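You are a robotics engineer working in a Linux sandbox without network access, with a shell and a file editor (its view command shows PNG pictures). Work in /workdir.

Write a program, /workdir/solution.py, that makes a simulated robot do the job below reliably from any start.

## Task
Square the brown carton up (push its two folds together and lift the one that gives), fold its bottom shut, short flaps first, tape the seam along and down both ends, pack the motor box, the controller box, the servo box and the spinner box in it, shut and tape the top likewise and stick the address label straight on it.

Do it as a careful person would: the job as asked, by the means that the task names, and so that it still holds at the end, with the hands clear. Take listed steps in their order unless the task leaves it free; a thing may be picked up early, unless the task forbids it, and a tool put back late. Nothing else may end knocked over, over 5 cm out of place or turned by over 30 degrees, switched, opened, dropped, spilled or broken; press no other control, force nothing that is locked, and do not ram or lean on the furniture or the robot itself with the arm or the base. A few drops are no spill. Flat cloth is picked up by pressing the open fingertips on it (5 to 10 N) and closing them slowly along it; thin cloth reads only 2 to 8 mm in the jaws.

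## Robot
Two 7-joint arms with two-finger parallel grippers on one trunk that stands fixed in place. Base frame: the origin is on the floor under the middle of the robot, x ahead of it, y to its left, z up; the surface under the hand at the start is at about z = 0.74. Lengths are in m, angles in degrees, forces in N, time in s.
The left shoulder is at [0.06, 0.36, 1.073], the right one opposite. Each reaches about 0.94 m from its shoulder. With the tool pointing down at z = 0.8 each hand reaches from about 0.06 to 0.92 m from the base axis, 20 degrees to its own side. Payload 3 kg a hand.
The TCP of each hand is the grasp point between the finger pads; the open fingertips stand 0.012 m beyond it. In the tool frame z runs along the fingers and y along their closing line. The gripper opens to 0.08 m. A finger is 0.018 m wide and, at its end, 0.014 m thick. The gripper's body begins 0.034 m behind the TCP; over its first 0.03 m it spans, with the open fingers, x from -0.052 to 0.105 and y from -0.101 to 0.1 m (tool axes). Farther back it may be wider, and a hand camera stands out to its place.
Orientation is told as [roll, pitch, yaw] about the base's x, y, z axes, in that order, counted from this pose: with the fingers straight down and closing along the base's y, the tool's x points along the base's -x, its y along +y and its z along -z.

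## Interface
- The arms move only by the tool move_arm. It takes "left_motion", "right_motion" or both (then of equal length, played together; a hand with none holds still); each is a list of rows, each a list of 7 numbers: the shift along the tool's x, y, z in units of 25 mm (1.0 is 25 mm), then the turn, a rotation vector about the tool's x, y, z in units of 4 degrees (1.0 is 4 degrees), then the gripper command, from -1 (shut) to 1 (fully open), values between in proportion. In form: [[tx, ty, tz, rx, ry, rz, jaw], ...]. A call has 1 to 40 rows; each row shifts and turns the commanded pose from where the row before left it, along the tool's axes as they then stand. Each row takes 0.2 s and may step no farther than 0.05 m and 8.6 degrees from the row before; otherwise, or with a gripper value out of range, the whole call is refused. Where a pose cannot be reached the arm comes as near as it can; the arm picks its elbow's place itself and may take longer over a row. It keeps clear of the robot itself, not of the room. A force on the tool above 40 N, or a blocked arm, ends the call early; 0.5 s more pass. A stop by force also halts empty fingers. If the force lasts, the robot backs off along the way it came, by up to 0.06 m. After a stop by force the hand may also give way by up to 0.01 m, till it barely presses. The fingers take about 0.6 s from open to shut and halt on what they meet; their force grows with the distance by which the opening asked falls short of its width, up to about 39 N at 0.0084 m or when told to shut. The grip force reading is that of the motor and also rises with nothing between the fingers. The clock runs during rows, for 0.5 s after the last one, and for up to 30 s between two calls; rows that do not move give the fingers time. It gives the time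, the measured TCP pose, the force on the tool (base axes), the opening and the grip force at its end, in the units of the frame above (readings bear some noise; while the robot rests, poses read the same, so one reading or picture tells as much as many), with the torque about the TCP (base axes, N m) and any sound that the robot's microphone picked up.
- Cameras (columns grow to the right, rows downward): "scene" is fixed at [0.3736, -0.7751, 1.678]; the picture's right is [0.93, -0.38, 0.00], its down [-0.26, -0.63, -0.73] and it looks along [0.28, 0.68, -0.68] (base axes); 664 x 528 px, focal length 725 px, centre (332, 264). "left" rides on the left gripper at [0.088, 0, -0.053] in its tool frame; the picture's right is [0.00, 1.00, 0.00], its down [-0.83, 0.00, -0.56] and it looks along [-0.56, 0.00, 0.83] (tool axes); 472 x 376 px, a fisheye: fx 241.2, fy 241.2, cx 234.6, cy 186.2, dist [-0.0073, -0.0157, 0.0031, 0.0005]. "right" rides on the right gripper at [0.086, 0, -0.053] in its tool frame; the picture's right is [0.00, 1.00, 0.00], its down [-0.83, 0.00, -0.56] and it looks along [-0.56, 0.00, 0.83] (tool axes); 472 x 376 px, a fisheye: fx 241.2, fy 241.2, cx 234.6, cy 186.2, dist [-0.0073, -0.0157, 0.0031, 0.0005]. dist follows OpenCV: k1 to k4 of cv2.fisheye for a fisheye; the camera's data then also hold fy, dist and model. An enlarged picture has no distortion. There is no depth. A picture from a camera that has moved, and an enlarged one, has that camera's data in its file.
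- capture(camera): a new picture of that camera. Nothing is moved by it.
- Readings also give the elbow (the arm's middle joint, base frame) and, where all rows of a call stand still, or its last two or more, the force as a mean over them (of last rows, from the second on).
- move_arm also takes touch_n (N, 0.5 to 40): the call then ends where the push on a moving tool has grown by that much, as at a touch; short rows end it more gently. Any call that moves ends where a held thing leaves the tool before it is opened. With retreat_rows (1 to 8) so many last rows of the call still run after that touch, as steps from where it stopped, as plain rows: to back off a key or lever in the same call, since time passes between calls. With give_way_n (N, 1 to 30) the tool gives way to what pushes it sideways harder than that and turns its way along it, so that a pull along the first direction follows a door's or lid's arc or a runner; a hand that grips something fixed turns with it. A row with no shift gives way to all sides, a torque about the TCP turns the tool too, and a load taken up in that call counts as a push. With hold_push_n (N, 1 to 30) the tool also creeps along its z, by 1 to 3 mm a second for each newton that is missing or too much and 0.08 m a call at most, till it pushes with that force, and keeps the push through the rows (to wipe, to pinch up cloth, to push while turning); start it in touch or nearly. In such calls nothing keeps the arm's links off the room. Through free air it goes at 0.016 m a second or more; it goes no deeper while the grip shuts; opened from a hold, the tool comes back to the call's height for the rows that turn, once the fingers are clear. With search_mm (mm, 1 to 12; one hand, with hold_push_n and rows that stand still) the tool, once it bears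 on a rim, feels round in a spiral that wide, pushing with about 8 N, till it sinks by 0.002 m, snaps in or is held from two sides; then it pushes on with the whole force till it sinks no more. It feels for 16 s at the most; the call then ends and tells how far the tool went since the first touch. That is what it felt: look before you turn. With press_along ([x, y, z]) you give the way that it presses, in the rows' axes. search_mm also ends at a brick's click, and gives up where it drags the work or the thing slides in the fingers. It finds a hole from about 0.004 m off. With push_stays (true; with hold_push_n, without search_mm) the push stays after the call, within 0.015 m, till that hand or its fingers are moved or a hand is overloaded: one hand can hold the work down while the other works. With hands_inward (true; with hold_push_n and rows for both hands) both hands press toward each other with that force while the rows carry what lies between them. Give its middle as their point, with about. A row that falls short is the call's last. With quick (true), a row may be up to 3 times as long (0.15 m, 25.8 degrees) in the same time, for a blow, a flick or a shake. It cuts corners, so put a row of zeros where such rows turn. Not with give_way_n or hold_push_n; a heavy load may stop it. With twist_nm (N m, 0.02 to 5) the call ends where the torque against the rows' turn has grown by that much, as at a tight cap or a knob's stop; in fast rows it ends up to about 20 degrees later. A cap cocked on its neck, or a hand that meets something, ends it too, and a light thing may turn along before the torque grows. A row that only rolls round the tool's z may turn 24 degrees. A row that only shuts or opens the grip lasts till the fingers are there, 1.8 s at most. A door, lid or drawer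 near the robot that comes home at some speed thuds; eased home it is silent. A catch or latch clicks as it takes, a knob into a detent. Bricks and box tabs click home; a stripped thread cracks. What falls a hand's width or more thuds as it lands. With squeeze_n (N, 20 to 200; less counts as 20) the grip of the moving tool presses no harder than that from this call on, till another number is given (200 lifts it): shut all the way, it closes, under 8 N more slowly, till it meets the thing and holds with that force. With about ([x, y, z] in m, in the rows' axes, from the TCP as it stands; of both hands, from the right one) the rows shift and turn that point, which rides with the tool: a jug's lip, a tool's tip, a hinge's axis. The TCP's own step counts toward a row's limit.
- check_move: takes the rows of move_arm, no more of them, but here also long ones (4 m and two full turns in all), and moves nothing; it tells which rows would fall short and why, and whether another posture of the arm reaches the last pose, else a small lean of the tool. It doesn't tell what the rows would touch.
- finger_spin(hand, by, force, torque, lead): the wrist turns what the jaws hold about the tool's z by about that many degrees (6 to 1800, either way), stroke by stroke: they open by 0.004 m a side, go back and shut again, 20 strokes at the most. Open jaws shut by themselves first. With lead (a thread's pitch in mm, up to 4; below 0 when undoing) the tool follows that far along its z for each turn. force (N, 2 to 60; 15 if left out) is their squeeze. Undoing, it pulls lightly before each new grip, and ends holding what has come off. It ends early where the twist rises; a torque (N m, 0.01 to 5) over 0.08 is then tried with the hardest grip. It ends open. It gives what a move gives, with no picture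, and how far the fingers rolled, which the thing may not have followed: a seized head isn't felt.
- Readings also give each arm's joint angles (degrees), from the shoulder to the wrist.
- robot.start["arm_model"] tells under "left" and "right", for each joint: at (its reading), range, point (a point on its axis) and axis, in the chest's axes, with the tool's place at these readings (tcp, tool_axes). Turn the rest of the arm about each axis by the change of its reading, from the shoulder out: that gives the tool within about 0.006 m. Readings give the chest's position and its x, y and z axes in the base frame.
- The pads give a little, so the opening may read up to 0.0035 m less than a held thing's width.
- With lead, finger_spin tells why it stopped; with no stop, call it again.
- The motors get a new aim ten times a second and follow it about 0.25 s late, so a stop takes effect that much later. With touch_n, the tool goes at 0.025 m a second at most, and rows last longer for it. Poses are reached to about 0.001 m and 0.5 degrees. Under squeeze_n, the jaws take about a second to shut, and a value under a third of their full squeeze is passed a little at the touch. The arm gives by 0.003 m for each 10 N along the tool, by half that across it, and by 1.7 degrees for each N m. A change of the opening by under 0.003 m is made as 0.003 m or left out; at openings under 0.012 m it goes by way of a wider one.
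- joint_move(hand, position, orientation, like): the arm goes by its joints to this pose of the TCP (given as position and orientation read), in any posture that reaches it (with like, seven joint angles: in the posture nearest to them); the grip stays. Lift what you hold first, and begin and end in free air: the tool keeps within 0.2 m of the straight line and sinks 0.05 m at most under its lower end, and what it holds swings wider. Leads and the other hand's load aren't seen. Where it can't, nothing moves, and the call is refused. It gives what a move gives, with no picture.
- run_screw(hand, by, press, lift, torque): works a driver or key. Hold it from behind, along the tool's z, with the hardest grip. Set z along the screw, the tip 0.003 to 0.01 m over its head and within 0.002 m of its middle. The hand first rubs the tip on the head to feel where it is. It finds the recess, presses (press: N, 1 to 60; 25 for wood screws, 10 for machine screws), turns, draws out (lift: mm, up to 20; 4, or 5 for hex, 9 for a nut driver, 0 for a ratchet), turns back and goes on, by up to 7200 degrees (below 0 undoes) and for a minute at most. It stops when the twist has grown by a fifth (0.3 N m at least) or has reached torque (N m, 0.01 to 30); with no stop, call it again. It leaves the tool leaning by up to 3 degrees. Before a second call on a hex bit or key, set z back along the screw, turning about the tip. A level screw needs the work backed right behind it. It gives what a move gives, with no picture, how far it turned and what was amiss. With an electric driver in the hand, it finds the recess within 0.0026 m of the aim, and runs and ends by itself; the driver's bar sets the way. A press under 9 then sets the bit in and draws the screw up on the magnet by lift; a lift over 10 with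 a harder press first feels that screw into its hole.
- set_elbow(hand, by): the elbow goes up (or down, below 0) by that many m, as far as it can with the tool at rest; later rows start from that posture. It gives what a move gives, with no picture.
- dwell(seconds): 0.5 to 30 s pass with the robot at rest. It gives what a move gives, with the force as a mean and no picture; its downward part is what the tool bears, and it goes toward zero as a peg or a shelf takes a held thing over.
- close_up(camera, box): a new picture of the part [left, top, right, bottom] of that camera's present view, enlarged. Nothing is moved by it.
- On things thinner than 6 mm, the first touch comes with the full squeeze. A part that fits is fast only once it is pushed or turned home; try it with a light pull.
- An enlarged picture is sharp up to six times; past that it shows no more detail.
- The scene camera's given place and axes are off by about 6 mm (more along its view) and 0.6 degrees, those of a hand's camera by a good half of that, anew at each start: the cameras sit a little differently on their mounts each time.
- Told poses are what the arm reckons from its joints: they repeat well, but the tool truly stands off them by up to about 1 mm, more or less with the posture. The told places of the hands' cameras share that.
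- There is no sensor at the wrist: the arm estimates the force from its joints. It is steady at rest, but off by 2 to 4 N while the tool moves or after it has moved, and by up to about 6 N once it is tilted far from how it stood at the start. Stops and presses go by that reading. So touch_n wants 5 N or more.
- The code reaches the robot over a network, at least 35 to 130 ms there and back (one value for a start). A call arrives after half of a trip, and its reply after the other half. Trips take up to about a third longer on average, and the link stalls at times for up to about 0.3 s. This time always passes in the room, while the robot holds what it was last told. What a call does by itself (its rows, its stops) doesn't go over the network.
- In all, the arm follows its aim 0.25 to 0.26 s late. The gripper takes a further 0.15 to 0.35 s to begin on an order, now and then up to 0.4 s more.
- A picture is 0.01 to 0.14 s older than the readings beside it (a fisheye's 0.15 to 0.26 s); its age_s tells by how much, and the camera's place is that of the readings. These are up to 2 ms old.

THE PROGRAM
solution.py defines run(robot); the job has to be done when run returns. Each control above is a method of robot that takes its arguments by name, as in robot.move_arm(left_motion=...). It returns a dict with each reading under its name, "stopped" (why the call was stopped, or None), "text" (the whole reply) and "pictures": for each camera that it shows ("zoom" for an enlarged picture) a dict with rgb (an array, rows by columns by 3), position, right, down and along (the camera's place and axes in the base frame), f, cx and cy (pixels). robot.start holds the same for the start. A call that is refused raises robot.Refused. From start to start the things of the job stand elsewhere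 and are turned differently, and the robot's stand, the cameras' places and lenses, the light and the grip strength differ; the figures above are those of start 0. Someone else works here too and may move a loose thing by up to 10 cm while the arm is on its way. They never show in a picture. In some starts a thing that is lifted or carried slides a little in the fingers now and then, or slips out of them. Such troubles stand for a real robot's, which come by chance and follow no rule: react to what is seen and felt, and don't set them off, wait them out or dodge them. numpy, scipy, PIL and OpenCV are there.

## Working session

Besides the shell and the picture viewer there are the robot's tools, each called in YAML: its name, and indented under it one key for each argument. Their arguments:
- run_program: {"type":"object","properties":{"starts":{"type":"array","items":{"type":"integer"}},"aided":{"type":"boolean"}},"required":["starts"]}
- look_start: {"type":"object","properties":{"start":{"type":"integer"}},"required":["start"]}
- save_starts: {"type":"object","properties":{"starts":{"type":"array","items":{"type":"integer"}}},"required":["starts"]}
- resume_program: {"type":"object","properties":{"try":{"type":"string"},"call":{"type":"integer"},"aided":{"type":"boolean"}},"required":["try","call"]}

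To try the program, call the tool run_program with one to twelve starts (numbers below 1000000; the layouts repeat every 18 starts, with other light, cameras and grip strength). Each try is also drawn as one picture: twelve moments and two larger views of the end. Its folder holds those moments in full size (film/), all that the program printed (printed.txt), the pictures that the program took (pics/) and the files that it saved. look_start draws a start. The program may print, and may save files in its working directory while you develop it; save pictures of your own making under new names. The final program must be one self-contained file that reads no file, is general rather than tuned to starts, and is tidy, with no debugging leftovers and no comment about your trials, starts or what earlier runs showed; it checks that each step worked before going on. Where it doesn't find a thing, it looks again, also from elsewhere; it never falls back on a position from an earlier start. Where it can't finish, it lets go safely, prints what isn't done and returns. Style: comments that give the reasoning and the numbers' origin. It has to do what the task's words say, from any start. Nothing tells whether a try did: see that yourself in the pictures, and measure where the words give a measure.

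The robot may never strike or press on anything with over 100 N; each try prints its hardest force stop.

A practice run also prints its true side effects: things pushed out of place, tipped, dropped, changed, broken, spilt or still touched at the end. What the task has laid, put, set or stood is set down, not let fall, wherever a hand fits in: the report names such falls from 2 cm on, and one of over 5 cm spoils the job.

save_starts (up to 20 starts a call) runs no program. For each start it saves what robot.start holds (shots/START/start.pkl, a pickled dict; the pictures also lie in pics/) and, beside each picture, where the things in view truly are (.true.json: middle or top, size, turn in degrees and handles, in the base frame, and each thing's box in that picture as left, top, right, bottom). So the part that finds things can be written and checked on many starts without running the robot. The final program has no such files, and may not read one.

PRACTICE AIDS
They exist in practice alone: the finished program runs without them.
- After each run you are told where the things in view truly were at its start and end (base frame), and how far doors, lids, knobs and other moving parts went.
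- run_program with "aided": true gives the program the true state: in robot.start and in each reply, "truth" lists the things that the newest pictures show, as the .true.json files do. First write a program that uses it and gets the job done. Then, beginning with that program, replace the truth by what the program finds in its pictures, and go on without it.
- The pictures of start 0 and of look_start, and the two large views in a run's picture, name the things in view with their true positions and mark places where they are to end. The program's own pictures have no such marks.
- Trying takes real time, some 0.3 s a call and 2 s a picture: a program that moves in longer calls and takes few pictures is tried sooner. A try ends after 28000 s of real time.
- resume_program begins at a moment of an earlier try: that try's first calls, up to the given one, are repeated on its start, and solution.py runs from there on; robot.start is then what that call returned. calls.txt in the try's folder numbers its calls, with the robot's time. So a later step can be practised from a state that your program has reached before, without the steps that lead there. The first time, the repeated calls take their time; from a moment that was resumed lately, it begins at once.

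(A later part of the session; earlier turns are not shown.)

```bash
cd /workdir && wc src/*.py && cat build.sh go.sh lg.sh && cat src/6_job.py
```

```text
   135    650   4657 src/1_geometry.py
   374   2354  19021 src/2_arms.py
   232   1440  11892 src/3_sight.py
   453   3216  25387 src/4_eyes.py
   227   1856  12077 src/5_strokes.py
   693   3621  34537 src/6_job.py
    90    448   5242 src/dev.py
  2204  13585 112813 total
#!/bin/bash
# build.sh [extra.py] : dev build (src parts + dev hooks + extra); build.sh final : the plain file
cd /workdir
if [ "$1" = final ]; then cat src/[0-9]*.py > solution.py; else cat src/[0-9]*.py src/dev.py $1 > solution.py; fi
python3 -m py_compile solution.py
#!/bin/bash
# go.sh STOP [run-prefix step] : dev build that runs up to step STOP, optionally from the saved state before a step of a run
cd /workdir
if [ -n "$2" ]; then d=$(ls -d runs/${2}* | tail -1); f=$d/state_$(printf %02d $3).b64; R="'$(cat $f)'"
python3 -c "
import pickle,zlib,base64; print('resume', '$(basename $d)', 'call', pickle.loads(zlib.decompress(base64.b64decode(open('$f').read())))['n'])"; else R=None; fi
(echo "STOP=$1; RESUME=$R; TRIES=${TRIES:-4}"; cat devrun.py) > /tmp/extra.py; ./build.sh /tmp/extra.py
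#!/bin/bash
# lg.sh [run-prefix] [-v]: log of a run (newest by default); without -v only notable lines
cd /workdir; d=$(ls -d runs/${1}* | tail -1); echo "== $d"
if [ "$2" = -v ]; then cut -c1-230 $d/log.txt; else grep -v '^  \[' $d/log.txt | cut -c1-230; fi; tail -8 $d/printed.txt | cut -c1-200
# ======================================================================================
# The job
# ======================================================================================

# Where the flat carton can be squared and stood up, and where it can then be taped: there the
# right arm reaches past the far end, and still has room at the near end. The first is the best.
SQUARING_SITES = [vec(*site) for site in product(
    (0.44, 0.42, 0.46, 0.48, 0.5), (-0.15, -0.13, -0.17, -0.11, -0.19, -0.09, -0.21, -0.07, -0.05, -0.03),
    (-90, -84, -96))]
TAPING_SITES = [vec(*site) for site in product(
    (0.59, 0.58, 0.6), (-0.02, -0.03, -0.01, -0.04, 0.0, -0.05, -0.06), (-11, -14, -8))]
ATTEMPTS = 4
ROOM = 0.012   # kept between a working hand and other things
# Nothing is slid over the table's near edge toward the robot's base.
NEAR_EDGE = upright_block(-0.33, 0, 0, (1, 2, 0.2))


# A thing in a hand: its name, the pose at which it was gripped, and its width between the jaws.
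Held = namedtuple('Held', 'name grip width')


def footprint(half_x, half_y, heights):
    """Points (as spheres of radius 0) that fill a rectangle, at each of the heights."""
    xs, ys = (np.linspace(-half, half, int(2 * half / 0.03) + 2) for half in (half_x, half_y))
    return vec(*product(xs, ys, heights, [0]))


def spheres_at(place, spheres):
    return carried(spheres, Pose(vec(*place[:2], 0), turn(Z, place[2])))


def both(stroke, *arguments):
    return {hand: stroke(hand, *arguments) for hand in SIDE}


def opened_on(site):
    """The carton as it lies after being squared at a site: it springs back by some 10 degrees."""
    return Carton(vec(*placed(vec(HINGE - OUTER_LONG + 0.012, 0, 0), site)[:2], site[2]),
                  None, 10, (0, 0), (0, 0))


def roll_strokes(roll, carton):
    """Both hands' strokes for a roll, part by part. A lying carton is held by its short walls."""
    place = carton.place + vec(0, 0, 90 if carton.rim is None else 0)
    parts = zip(*[roll_stroke(hand, roll) for hand in SIDE])
    return [{hand: at(place, poses) for hand, poses in zip(SIDE, part)} for part in parts]


def joined(parts):
    return {hand: [pose for part in parts for pose in part[hand]] for hand in SIDE}


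class Job:
    """The steps of the job. Each begins by looking, so that it can be tried again."""

    def __init__(self, robot):
        self.arms = Arms(robot)
        self.eyes = Eyes(self.arms)
        self.carton = None                 # the opened carton as last measured
        self.meant = None                  # and as the present step is to leave it
        self.reserved = np.empty((0, 4))   # spheres that the work at the chosen sites sweeps
        self.held = {}                     # hand -> what it holds
        self.label_side = None             # which way round the hand holds the label, if it does
        self.retrying = False

    # ---- looking round ----

    def survey(self):
        arms, eyes = self.arms, self.eyes
        pictures = eyes.sweep()
        eyes.find_wall(pictures[2])
        eyes.find_leaflet(pictures[1:])
        for name in ('flat', 'gun', 'label', *BOXES):
            match, place = eyes.spot(name, pictures)
            if match > 0.5:
                eyes.enter(name, place)
        eyes.forget('unseen high')
        for hand, names in (('right', ['gun']), ('left', ['label', *BOXES])):
            arms.park(OTHER[hand])
            eyes.calibrate(hand, eyes.locate('flat', hand))
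            for name in names:
                eyes.locate(name, hand)
        eyes.forget('unseen')

    # ---- making room ----

    def choose_site(self, sites, needs, workable):
        """Take the roomiest of the sites that the arms can work at, and clear it of boxes.

        needs holds the spheres that the work sweeps, about the origin."""
        arms = self.arms

        def boxes_in_way(spheres):
            return [name for name in BOXES if name in arms.room
                    and clearance([arms.room[name]], spheres[:, :3], spheres[:, 3]) < ROOM]

        def worth(site):
            spheres = spheres_at(site, needs)
            return (min(arms.gap(spheres, ('table', 'carton', *BOXES)), 2 * ROOM)
                    - ROOM / 2 * len(boxes_in_way(spheres))
                    - 0.03 * np.linalg.norm((site - sites[0]) * vec(2, 1, 0.004)))
        for site in sorted(sites, key=worth, reverse=True)[:20]:
            spheres = spheres_at(site, needs)
            if arms.gap(spheres, ('table', 'carton', *BOXES)) > 0 and workable(site) > 0.25:
                self.reserved = spheres
                for name in boxes_in_way(spheres):
                    self.move_aside(name)
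                return site
        raise Trouble('there is no room to work on the carton')

    def plan_slide(self, spheres, start, goals, name):
        """The shortest of some random ways over the table to any goal: a list of places, or None."""
        blocks = self.arms.blocks(('table', name)) + [NEAR_EDGE]
        random, ways = self.arms.random, []
        for attempt in range(600):
            goal = goals[random.integers(len(goals))].copy()
            goal[2] = start[2] + wrap(goal[2] - start[2])
            stops = start + (goal - start) * np.sort(random.uniform(0, 1, (2, 3)), 0)
            stops[:, :2] += random.normal(0, min(attempt * 0.002, 0.07), (2, 2))
            corners = [start, *(stops if attempt else []), goal]
            way = np.vstack([np.linspace(a, b, int(np.abs((b - a) / (0.015, 0.015, 4)).max()) + 2)[1:]
                             for a, b in zip(corners, corners[1:])])
            centres = np.array([placed(spheres[:, :3], place) for place in [start, *way]])
            gaps = clearance(blocks, centres, spheres[:, 3])
            travel = np.r_[0, np.linalg.norm(np.diff(centres, axis=0), axis=-1).mean(1).cumsum()]
            # Near a tight start or goal it is enough to draw away steadily.
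            needed = np.minimum(gaps[0] + 0.1 * travel, max(gaps[-1], 0) + 0.1 * (travel[-1] - travel))
            if (gaps > needed.clip(max=ROOM) - 0.002).all():
                ways.append((travel[-1], way))
            if len(ways) == 12 or (ways and len(goals) == 1 and attempt == 0):
                break
        return min(ways, key=lambda found: found[0])[1] if ways else None

    def reach_for_slide(self, name, outline, start, goals, grips):
        """Bring the handiest of the grips (hand, pose on the thing) over it, ready to slide it."""
        arms, options = self.arms, []
        for hand, grip in grips:
            stroke = at(start, [backed(grip, 0.09), grip])
            if arms.gap(arms.swept(hand, between(*stroke, 4)), ('table', name)) < ROOM / 2:
                continue
            way = self.plan_slide(np.vstack([outline, arms.swept(hand, [grip])]), start, goals, name)
            if way is not None:
                stroke += [at(place, [grip])[0] for place in way]
                options.append((arms.choose(hand, stroke, [name], alone=True)[0], hand, stroke, way[-1]))
                if options[-1][0] > 0.6 - 0.04 * len(options):
                    break
        if not options:
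            raise Trouble(f'there is no free way to slide the {name}')
        _, hand, stroke, goal = max(options, key=lambda option: option[0])
        if arms.choose(hand, stroke, [name])[0] < 0.5:
            arms.park(OTHER[hand])
        arms.begin(hand, stroke, [name])
        return hand, stroke, goal

    def drag(self, hand, stroke, force):
        """Press the fingertips on a thing and take it along."""
        arms = self.arms
        arms.go(hand, backed(stroke[1], 0.02))
        arms.go(hand, raised(stroke[1], 0.003), step=0.006)
        arms.press(hand, -Z, force, 0.02)
        depth = arms.aim[hand].p[2] - stroke[1].p[2]
        arms.go(hand, *[raised(pose, depth) for pose in stroke[2:]])
        arms.go(hand, backed(stroke[-1], 0.09))

    def picks(self, name, place):
        """The ways to pick a box up as its slot requires: (gap to other things, stroke) for each."""
        slot, (width, length, height) = SLOTS[name], self.eyes.sizes[name]
        grip = box_pose(slot, TABLE, height, min((length if slot.lengthwise else width) + 0.02, OPEN))
        strokes = [at(place + vec(0, 0, 90 * quarter), [raised(grip, 0.08), grip, raised(grip, 0.15)])
                   for quarter in range(4) if width == length or quarter % 2 == slot.lengthwise]
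        return [(self.arms.gap(self.arms.swept('left', between(*stroke[1:], 5) + stroke[1:2]),
                               ('table', name)), stroke) for stroke in strokes]

    def move_aside(self, name):
        """Slide a box to a spot on the left hand's side that is free and where it can be picked up."""
        arms, eyes = self.arms, self.eyes
        start = eyes.locate(name, 'left')
        width, length, height = eyes.sizes[name]
        outline = footprint(width / 2, length / 2, [TABLE + height / 2])

        def worth(spot):
            spheres = spheres_at(spot, outline)
            to_work = sphere_gap(spheres[:, :3], spheres[:, 3], self.reserved[:, :3], self.reserved[:, 3])
            room = min(arms.gap(spheres, ('table', name)) - 0.015, to_work,
                       max(gap for gap, _ in self.picks(name, spot)) + 0.02)
            return min(room, 0.035) - 0.05 * np.linalg.norm(spot - start)
        spots = [vec(x, y, start[2]) for x, y in product(np.arange(0.37, 0.78, 0.025),
                                                         np.arange(0.12, 0.46, 0.025))]
        spots = sorted(spots, key=worth, reverse=True)[:6]
        # Spread along the box the fingers also keep it from turning; shut, they fit in any way round.
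        grips = [fingertips((TABLE + height) * Z, turn(Z, yaw) @ DOWN, length - 0.028) for yaw in (0, 180)]
        grips += [fingertips((TABLE + height + HALF_FINGER * sin(lean)) * Z,
                             turn(Z, yaw - start[2]) @ turn(Y, -lean) @ DOWN, 0.014)
                  for lean in (0, 20, 35) for yaw in (-90, 90, 0, -45, 45, -135, 135)]
        hand, stroke, goal = self.reach_for_slide(name, outline, start, spots,
                                                  [('left', grip) for grip in grips])
        if not eyes.unmoved(hand, cuboid(arms.room[name]), BOXES[name].colour, 0.005):
            raise Trouble(f'the {name} has been moved')
        self.drag(hand, stroke, 6)
        eyes.enter(name, goal)
        eyes.locate(name, hand)

    # ---- squaring the carton up ----

    def bring_flat(self):
        """Slide the flat carton to where both hands can work on it. Returns its place there."""
        arms, eyes = self.arms, self.eyes
        place = eyes.locate('flat', 'right')
        outline = footprint(*FLAT_HALF, [TABLE + 0.006])
        rolling = joined(roll_strokes(STAND_UP, opened_on(vec(0, 0, 0))))
        needs = np.vstack([outline, arms.swept('left', [stop_pose(4, -0.01), stop_pose(32, -0.01)]),
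                           arms.swept('right', [fold_pose(2, -0.015), fold_pose(20, 0)]),
                           *[arms.swept(hand, rolling[hand][::3]) for hand in SIDE]])
        site = self.choose_site(SQUARING_SITES, needs, lambda site: arms.choose_both(
            joined(roll_strokes(STAND_UP, opened_on(site))), ('carton', *BOXES))[0])
        grips = [(hand, fingertips((TABLE + 0.0115) * Z, turn(Z, yaw) @ DOWN, OPEN))
                 for hand in ('right', 'left') for yaw in (90, -90)]
        for _ in range(6):
            if np.linalg.norm(place[:2] - site[:2]) < 0.01 and abs(wrap(place[2] - site[2])) < 2.5:
                return place
            hand, stroke, goal = self.reach_for_slide('carton', outline, place, [site], grips)
            if eyes.unmoved(hand, placed(FLAT, place), 'card', 0.008):
                self.drag(hand, stroke, 9)
                eyes.enter('flat', goal)
            place = eyes.locate('flat', hand)
        raise Trouble('the flat carton does not follow the hand')

    def square_up(self):
        # An attempt that was cut short may have opened it after all.
        if not (self.meant and self.lies_open()):
            self.open_flat()
            if not self.lies_open():
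                raise Trouble('the carton has not stayed open')

    def lies_open(self):
        try:
            return self.look_at_carton()
        except Trouble:
            self.meant = None
            return False

    def open_flat(self):
        arms, eyes = self.arms, self.eyes
        place = self.bring_flat()

        def hands(lean, angle, push):
            return {'left': at(place, [stop_pose(lean, push)]), 'right': at(place, [fold_pose(angle, push)])}
        near = hands(4, 2, -0.012)
        over, close = ({hand: [raised(near[hand][0], height)] for hand in SIDE} for height in (0.11, 0.02))
        arms.begin_both(joined([over, near, hands(4, 30, 0), hands(32, 83, 0)]), ['carton'])
        if not eyes.unmoved('right', placed(FLAT, place), 'card', 0.004):
            raise Trouble('the flat carton has been moved')
        self.meant = opened_on(place)
        arms.move(close)
        arms.move(near, step=0.01)
        # The folds give at about 25 N; the robot stops at 40 N. Each mm of push adds some 2 N.
        push = 0.01
        for _ in range(4):
            arms.move(hands(4, 2, push), step=0.003)
            squeeze = (arms.force('right') - arms.force('left')) @ turn(Z, place[2]) @ X / 2
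            if squeeze > 28.5:
                break
            push += min((30.5 - squeeze) / 2000, 0.005)
        # Once the walls part, little push is needed, and the stop has to lean out of their way.
        arms.move(joined([hands(np.clip(angle - 40, 4, 32), angle, np.interp(angle, (6, 24), (push, 0.007)))
< truncated lines 291-400 >
...RT_FLAP_OUT, 3, shear=0, short=(98, 98))
        if min(carton.short) < 80:
            raise Trouble('the short flaps do not stay down')

    def fold_long_flaps(self):
        approach = FROM_BENEATH if min(self.carton.long) < -15 else FROM_BESIDE
        carton = self.work_flaps(long_flap_stroke, approach + LONG_FLAP_IN, LONG_FLAP_OUT, 15, long=(38, 38))
        if min(carton.long) < 28:
            raise Trouble('the long flaps do not stay leaning in')

    def spread_long_flaps(self):
        carton = self.work_flaps(spread_stroke, SPREAD_IN, SPREAD_OUT, 1, long=(SPREAD, SPREAD))
        if max(carton.long) > -55:
            raise Trouble('the long flaps do not stay spread')

    # ---- taking and putting back ----

    def take(self, hand, name, stroke, faces, colour, width, squeeze):
        """Grip a thing by the stroke (over it, on it, lifted), after a last glance at it."""
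        arms = self.arms
        arms.begin(hand, stroke, [name])
        if not self.eyes.unmoved(hand, faces, colour, 0.004):
            raise Trouble(f'the {name} has been moved')
        arms.go(hand, raised(stroke[1], 0.035))
        arms.go(hand, stroke[1], step=0.008)
        arms.jaws(hand, 0, squeeze_n=squeeze)
        if abs(arms.width(hand) - width) > 0.005:
            arms.jaws(hand, stroke[1].jaw)
            raise Trouble(f'the {name} is not between the fingers')
        self.held[hand] = Held(name, stroke[1], width)
        self.eyes.forget(name)
        self.eyes.glance(hand)
        arms.go(hand, stroke[2]._replace(jaw=0), step=0.02)
        self.check_hold(hand)

    def check_hold(self, hand):
        held = self.held[hand]
        if self.arms.width(hand) < held.width / 2:
            self.released(hand)
            raise Trouble(f'the {held.name} has slipped out of the fingers')

    def released(self, hand):
        del self.held[hand]
        self.arms.load[hand] = np.empty((0, 4))

    def lower(self, hand, pose):
        """Lower what a hand holds to a pose or till it bears on something. Returns the height left."""
        # At 10 mm a second, the 0.25 s that a stop takes add no more than about 10 N.
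        self.arms.go(hand, raised(pose, -0.002)._replace(jaw=0), step=0.002, touch_n=6)
        self.check_hold(hand)
        return self.arms.aim[hand].p[2] - pose.p[2]

    def put_back(self, hand):
        arms, held = self.arms, self.held[hand]
        over, near = (raised(held.grip, height)._replace(jaw=0) for height in (0.15, 0.025))
        arms.begin(hand, [over, near, held.grip])
        self.eyes.glance(hand)
        arms.go(hand, near, step=0.025)
        self.lower(hand, held.grip)
        arms.jaws(hand, held.grip.jaw)
        self.released(hand)
        self.eyes.enter(held.name, self.eyes.places[held.name])
        arms.nudge(hand, 0.12 * Z)

    # ---- tape ----

    def take_gun(self):
        place = self.eyes.locate('gun', 'right')
        grip = Pose(GUN_GRIP, DOWN, 0.06)
        self.take('right', 'gun', at(place, [raised(grip, 0.1), grip, raised(grip, 0.22)]),
                  placed(GUN_RED[:6], place), 'red', 2 * GUN_PARTS['handle'].half[1], 200)
        self.arms.load['right'] = GUN_SPHERES

    def tape(self):
        if not (self.retrying and min(self.carton.long) > 70 and not self.eyes.untaped(self.carton)):
            self.lay_strip()
            if min(self.look_at_carton().long) < 70:
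                raise Trouble('the tape does not hold the flaps down')
            if bare := self.eyes.untaped(self.carton):
                raise Trouble('there is no tape on ' + ' and '.join(bare))
        self.carton = self.carton._replace(long=(90, 90))

    def lay_strip(self):
        """One strip: up the far wall, along the seam toward the robot, down the near wall."""
        arms, eyes = self.arms, self.eyes
        self.take_gun()
        carton = self.carton
        ahead = turn(Z, carton.place[2]) @ X
        first = gun_stroke(carton, GUN_READY + GUN_FAR_END + GUN_FAR_EDGE + GUN_TOP[:2])
        second = gun_stroke(carton, GUN_TOP[1:] + GUN_NEAR_EDGE + GUN_CUT + GUN_AWAY)
        holding = ([hold_both_flaps(carton, 0.12)] + [hold_both_flaps(carton, 0)] * (len(first) - 1)
                   + [hold_left_flap(carton, 0)] * len(second))
        arms.begin_both({'left': holding, 'right': first + second}, ['carton'])
        eyes.glance('right')
        arms.go('left', hold_both_flaps(carton, 0.06))
        arms.go('left', hold_both_flaps(carton, 0.021), hold_both_flaps(carton, 0.01), step=0.006)
        arms.wait(0.5)
        arms.go('left', hold_both_flaps(carton, -0.005), step=0.005)
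        self.meant = carton._replace(long=(90, 90))
        eyes.enter_carton(self.meant)

        def lead(way, **options):
            arms.go('right', *gun_stroke(carton, way), **options)
        lead(GUN_READY, step=0.02)
        lead(GUN_FAR_END[:1], step=0.006)
        lead(GUN_FAR_END, step=0.006)
        lead(GUN_FAR_EDGE, step=0.005)
        lead(GUN_TOP[:1], step=0.008)
        lead(GUN_TOP[:2], step=0.008)
        # The tape now holds the flaps, and the left hand gets out of the gun's way.
        arms.go('left', hold_both_flaps(carton, 0.04), hold_left_flap(carton, 0.05), hold_left_flap(carton, 0.015))
        arms.go('left', hold_left_flap(carton, 0), step=0.005)
        arms.press('left', -Z, 20, 0.02)
        lead(GUN_TOP[2:], step=0.015)
        lead(GUN_NEAR_EDGE, step=0.02)
        # This wall is stiff against the level gun: over 10 N would shove the carton, so the
        # robot holds the push at 7 N while the roller goes down.
        along = [float(v) for v in arms.aim['right'].R.T @ ahead]
        arms.go('right', *[arms.aim['right']] * 6, hold_push_n=7, press_along=along)
        arms.nudge('right', -0.03 * Z, step=0.004, hold_push_n=7, press_along=along)
        # The cut is made from where the roller has found the wall; 1 mm of that is the gun's give.
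        pressed = arms.aim['right']
        found = (pressed.p + pressed.R @ ROLLER_IN_HAND.p - vec(*carton.place[:2], 0)) @ ahead
        arms.nudge('right', -0.008 * ahead)
        arms.settle('right')
        for x, up, angle in GUN_CUT:
            lead([(x + found - 0.001 - NEAR_WALL, up, angle)], step=0.01, swing=3)
            if 'snap' in arms.reading['text']:
                break
        lead(GUN_AWAY[:1], step=0.005)
        lead(GUN_AWAY[1:], step=0.012)
        arms.go('left', hold_left_flap(carton, 0.1), step=0.02)
        self.put_back('right')

    # ---- packing ----

    def take_box(self, name):
        arms, eyes = self.arms, self.eyes
        for _ in range(3):
            place = eyes.locate(name, 'left')
            merit, stroke = max(((min(arms.choose('left', stroke, [name])[0], gap / ROOM), stroke)
                                 for gap, stroke in self.picks(name, place)), key=lambda option: option[0])
            if merit > 0.2:
                break
            self.move_aside(name)
        else:
            raise Trouble(f'the fingers have no room round the {name}')
        body = cuboid(arms.room[name])
        self.take('left', name, stroke, body, BOXES[name].colour, eyes.sizes[name][SLOTS[name].lengthwise], 25)
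        points = (body[:, ::6].reshape(-1, 3) - stroke[1].p) @ stroke[1].R
        arms.load['left'] = np.column_stack([points, np.full(len(points), 0.005)])

    def pack(self, name):
        arms, eyes, carton, slot = self.arms, self.eyes, self.carton, SLOTS[name]
        arms.park('right')
        self.take_box(name)
        foot = CARTON_FLOOR + (eyes.sizes[slot.below][2] if slot.below else 0)
        final = shifted(box_pose(slot, foot, eyes.sizes[name][2], 0), slot.y * Y)
        # It passes the rim 15 mm nearer the middle, where nothing is in its way yet.
        outward = np.sign(slot.y) * Y
        stroke = at(carton.place, [shifted(final, (carton.rim + FLAP + 0.03 - foot) * Z - 0.015 * outward),
                                   shifted(final, (carton.rim - 0.01 - foot) * Z - 0.015 * outward),
                                   raised(final, carton.rim - 0.013 - foot), final])
        arms.begin('left', stroke, ['carton'])
        self.check_hold('left')
        eyes.glance('left')
        arms.go('left', stroke[1], step=0.015)
        arms.go('left', stroke[2], step=0.005)
        # If it catches on the other stack, it has to keep closer to its wall.
        for closer in (0.003, 0.006, 0.009, None):
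            if self.lower('left', final := arms.aim['left']._replace(
                    p=vec(*arms.aim['left'].p[:2], stroke[3].p[2]))) < 0.012:
                break
            if closer is None:
                raise Trouble(f'the {name} does not go down to its place')
            arms.nudge('left', 0.004 * Z)
            arms.nudge('left', 0.003 * turn(Z, carton.place[2]) @ outward)
        arms.jaws('left', min(self.held['left'].width + 0.016, OPEN))
        self.released('left')
        arms.go('left', stroke[0]._replace(jaw=None), step=0.02)
        eyes.glance('left')

    # ---- the label ----

    def peel_label(self):
        arms, eyes = self.arms, self.eyes
        arms.park('right')
        place = eyes.locate('label', 'left')
        options = []
        for side in (1, -1):
            approach, peel = (at(place, part) for part in peel_stroke(side))
            gap = arms.gap(arms.swept('left', approach), ('label', 'feeder'))
            merit = min(arms.choose('left', approach + peel, ['label'])[0], gap / ROOM,
                        arms.choose('left', sum(stick_stroke(self.carton, side), []), ['carton'])[0])
            options.append((merit, side, approach, peel))
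        _, side, approach, peel = max(options, key=lambda option: option[0])
        arms.begin('left', approach + peel, ['label'])
        eyes.glance('left')
        arms.go('left', *approach[1:3], step=0.02)
        eyes.glance('left')
        arms.go('left', approach[3], step=0.005)
        # From here on the label counts as in the hand: its glue keeps it there whatever happens.
        self.label_side = side
        arms.go('left', peel[0]._replace(jaw=0.012), step=0.003)
        arms.jaws('left', 0, squeeze_n=20)
        arms.go('left', peel[1], step=0.003)
        arms.go('left', *peel[2:], step=0.006)
        eyes.glance('left')

    def stick_label(self):
        arms, eyes = self.arms, self.eyes
        if not self.label_side:
            self.peel_label()
        down, free = stick_stroke(self.carton, self.label_side)
        hanging = vec([0, 0, -0.02], [0, 0, -0.05]) + TIP * down[0].R[:, 2]
        arms.load['left'] = np.column_stack([hanging @ down[0].R, [0.035, 0.035]])
        eyes.forget('label')
        arms.begin('left', down + free, ['carton'])
        arms.go('left', down[1], step=0.02)
        eyes.glance('left')
        arms.go('left', *down[2:], step=0.005)
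        arms.load['left'] = np.empty((0, 4))
        self.label_side = None
        arms.go('left', free[0])
        arms.wait(1)
        arms.go('left', free[1], step=0.004)
        arms.go('left', free[2], step=0.01)
        if eyes.label_on(self.carton, vec(0, LABEL_ASIDE, 0)) is None:
            raise Trouble('the label is not on the carton')

    def press_label(self):
        """Press each third of the label home, and see that it lies straight."""
        arms, carton = self.arms, self.carton
        place = self.eyes.label_on(carton, vec(0, LABEL_ASIDE, 0))
        spots = at(carton.place, at(place, [fingertips(vec(x, 0, top_of(carton)), DOWN, 0.02)
                                            for x in (0.03, 0, -0.03)]))
        arms.begin('left', [raised(spots[0], 0.06)] + spots, ['carton'])
        for spot in spots:
            arms.go('left', raised(spot, 0.015))
            arms.go('left', raised(spot, 0.003), step=0.006)
            arms.press('left', -Z, 9, 0.015)
            arms.nudge('left', 0.02 * Z, step=0.01)
        arms.nudge('left', 0.06 * Z)
        place = self.eyes.label_on(carton, place)
        print('label', place)

    def hands_clear(self):
        for hand in SIDE:
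            self.arms.park(hand)

    def steps(self):
        """The job in its order, as (what it is called, how it is done)."""
        return [('look round', self.survey),
                ('square the carton up', self.square_up),
                ('stand it up', self.stand_up),
                ("fold the bottom's short flaps", self.fold_short_flaps),
                ('turn it to the gun', self.bring_to_taping_site),
                ("fold the bottom's long flaps", self.fold_long_flaps),
                ('tape the bottom', self.tape),
                ('turn it over', self.turn_over),
                ('spread the top flaps', self.spread_long_flaps),
                *[(f'pack the {name}', lambda name=name: self.pack(name)) for name in SLOTS],
                ('look at the packed carton', self.look_at_carton),
                ("fold the top's short flaps", self.fold_short_flaps),
                ("fold the top's long flaps", self.fold_long_flaps),
                ('tape the top', self.tape),
                ('stick the label on', self.stick_label),
                ('press the label down', self.press_label),
                ('take the hands clear', self.hands_clear)]



    # ---- when a step goes wrong ----

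    def back_off(self):
        """Lift both hands out of whatever they were at, and put back a box or the gun."""
        arms = self.arms
        for hand in SIDE:
            with suppress(Trouble):
                if hand in self.held:
                    self.check_hold(hand)
            # 0.98 m is a hand's length above the carton's open flaps.
            if (rise := 0.98 - arms.aim[hand].p[2]) > 0:
                with suppress(Trouble):
                    arms.nudge(hand, rise * Z, step=0.012)
        for hand in list(self.held):
            self.put_back(hand)

    def attempt(self, step):
        """Do a step. After any trouble, back off, see how the carton stands and begin it anew."""
        for tried in range(ATTEMPTS):
            self.retrying = tried > 0
            try:
                if self.retrying:
                    self.back_off()
                    if self.carton:
                        self.look_at_carton()
                return step()
            except Trouble as trouble:
                print(f'Trouble: {trouble}.')
        raise Trouble(f'{ATTEMPTS} attempts have failed')

    def let_go(self):
        for action in (self.back_off, self.hands_clear):
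            with suppress(Trouble):
                action()


def run(robot):
    job = Job(robot)
    steps = job.steps()
    for index, (what, step) in enumerate(steps):
        try:
            job.attempt(step)
        except Trouble as trouble:
            print(f'Cannot {what}: {trouble}. Not done:', '; '.join(name for name, _ in steps[index:]))
            job.let_go()
            return
    print('The carton is packed, taped and labelled.')
```

```bash
cd /workdir && sed -n 243,365p src/6_job.py
```

```text
        arms, eyes = self.arms, self.eyes
        place = self.bring_flat()

        def hands(lean, angle, push):
            return {'left': at(place, [stop_pose(lean, push)]), 'right': at(place, [fold_pose(angle, push)])}
        near = hands(4, 2, -0.012)
        over, close = ({hand: [raised(near[hand][0], height)] for hand in SIDE} for height in (0.11, 0.02))
        arms.begin_both(joined([over, near, hands(4, 30, 0), hands(32, 83, 0)]), ['carton'])
        if not eyes.unmoved('right', placed(FLAT, place), 'card', 0.004):
            raise Trouble('the flat carton has been moved')
        self.meant = opened_on(place)
        arms.move(close)
        arms.move(near, step=0.01)
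        # The folds give at about 25 N; the robot stops at 40 N. Each mm of push adds some 2 N.
        push = 0.01
        for _ in range(4):
            arms.move(hands(4, 2, push), step=0.003)
            squeeze = (arms.force('right') - arms.force('left')) @ turn(Z, place[2]) @ X / 2
            if squeeze > 28.5:
                break
            push += min((30.5 - squeeze) / 2000, 0.005)
        # Once the walls part, little push is needed, and the stop has to lean out of their way.
        arms.move(joined([hands(np.clip(angle - 40, 4, 32), angle, np.interp(angle, (6, 24), (push, 0.007)))
                          for angle in (5, 8, 15, 20, 30, 45, 60, 70, 83)]), step=0.01, swing=3)
        # The right hand now bears on the fold and holds the carton down while the stop leaves.
        stop = arms.aim['left']
        away = turn(Z, place[2]) @ -X
        arms.go('left', shifted(stop, 0.01 * away + 0.01 * Z), step=0.005)
        arms.go('left', *at(place, [raised(stop_pose(0, -0.07), 0.09), raised(stop_pose(0, -0.13), 0.2)]))
        # The creases spring back by some 50 degrees, so they are bent that far past square.
        ready = arms.aim['right']

        def swung(angle):
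            return shifted(ready, SHORT_WALL * ((cos(83) - cos(angle)) * away + (sin(angle) - sin(83)) * Z))
        arms.go('right', *map(swung, (90, 100, 110, 120, 130)), step=0.01)
        arms.wait(1)
        arms.go('right', *[raised(swung(angle), 0.004) for angle in (120, 110, 100, 90)],
                shifted(swung(90), -0.03 * away + 0.07 * Z), step=0.012)

    def look_at_carton(self):
        """Measure the carton, be it as the present step means to leave it or as it was before."""
        self.carton = self.eyes.locate_carton(*filter(None, (self.meant, self.carton)))
        self.meant = None
        return self.carton

    def roll_over(self, roll, result):
        """Take the carton between both hands, roll it in the air and set it down again."""
        arms = self.arms
        parts = come, grip, swing, *rest = roll_strokes(roll, self.carton)
        arms.begin_both(joined(parts), ['carton'])
        self.eyes.glance('right')
        self.meant = result
        arms.move(come, step=0.025)
        try:
            arms.move(grip, step=0.003)
            arms.move(swing, step=0.02, swing=6)
        except Trouble:
            # Stopped halfway, the carton is taken back the way it came rather than let fall.
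            done = np.argmin([np.linalg.norm(turn_between(arms.aim['left'].R, pose.R))
                              for pose in swing['left']])
            arms.move({hand: swing[hand][:done][::-1] + grip[hand] + come[hand][::-1] for hand in SIDE},
                      step=0.01, swing=6)
            raise
        for part, step in zip(rest, (0.01, 0.003, 0.02)):
            arms.move(part, step=step)
        self.look_at_carton()

    def stand_up(self):
        if self.carton.rim is None:
            self.roll_over(STAND_UP, self.carton._replace(rim=RIM_ON_FLAPS))
        if self.carton.rim is None:
            raise Trouble('the carton still lies on its side')

    def turn_over(self):
        # Either way up it has the same outline; the tape tells them apart.
        def tape_is_up():
            return self.eyes.seam_shows(self.carton._replace(rim=RIM_ON_FLAPS))
        upright = {'rim': RIM_ON_BOTTOM, 'short': (0, 0), 'long': (0, 0)}
        if not self.retrying or tape_is_up():
            self.roll_over(TURN_OVER, self.carton._replace(shear=-self.carton.shear, **upright))
            if tape_is_up():
                raise Trouble('the carton has not turned over')
        self.carton = self.carton._replace(**upright)
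        self.eyes.enter_carton(self.carton)

    def bring_to_taping_site(self):
        """Pinch a long flap and lead the standing carton round till its seam points ahead."""
        arms = self.arms
        upright = Carton(vec(0, 0, 0), RIM_ON_BOTTOM, 0, (0, 0), (SPREAD, SPREAD))
        outline = footprint(OUTER_LONG, OUTER_WIDE, [TABLE + 0.01, TABLE + 0.07])
        rolling = joined(roll_strokes(TURN_OVER, upright))
        taping = gun_stroke(upright, GUN_READY + GUN_FAR_END + GUN_FAR_EDGE + GUN_NEAR_EDGE + GUN_CUT)
        needs = np.vstack([outline, arms.swept('right', taping[::3]),
                           *[carried(GUN_SPHERES, pose) for pose in taping[:4]],
                           footprint(OUTER_LONG, OUTER_WIDE + FLAP, [TABLE + 0.01]),
                           *[arms.swept(hand, rolling[hand][::3] + rolling[hand][-3:]
                                        + short_flap_stroke(hand, upright, SHORT_FLAP_IN)
                                        + spread_stroke(hand, upright, SPREAD_IN[-4:])
                                        + long_flap_stroke(hand, upright, FROM_BENEATH)) for hand in SIDE]])
        site = self.choose_site(TAPING_SITES, needs, lambda site: arms.choose(
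            'right', at(site, taping), ('carton', *BOXES), alone=True)[0])
        for _ in range(4):
            carton = self.carton
            if np.linalg.norm(carton.place[:2] - site[:2]) < 0.008 and abs(carton.place[2] - site[2]) < 2.5:
                return
            reach = FLAP - 0.015
            grip = Pose(vec(0, OUTER_WIDE - reach * sin(carton.long[0]), carton.rim + reach), DOWN, 0.05)
            hand, stroke, goal = self.reach_for_slide('carton', outline, carton.place, [site], [('left', grip)])
            arms.go(hand, stroke[1], step=0.02)
            arms.jaws(hand, 0)
            arms.go(hand, *[pose._replace(jaw=0) for pose in stroke[2:]])
            arms.jaws(hand, 0.05)
            arms.nudge(hand, 0.07 * Z)
            self.carton = carton._replace(place=goal)
            self.look_at_carton()
        raise Trouble('the carton does not follow the hand')

    # ---- flaps ----

    def work_flaps(self, stroke, way_in, way_out, hold, **result):
        """Both hands at once, so that their pushes cancel and the light carton stays put."""
        arms = self.arms
        arms.begin_both(both(stroke, self.carton, way_in + way_out), ['carton'])
```

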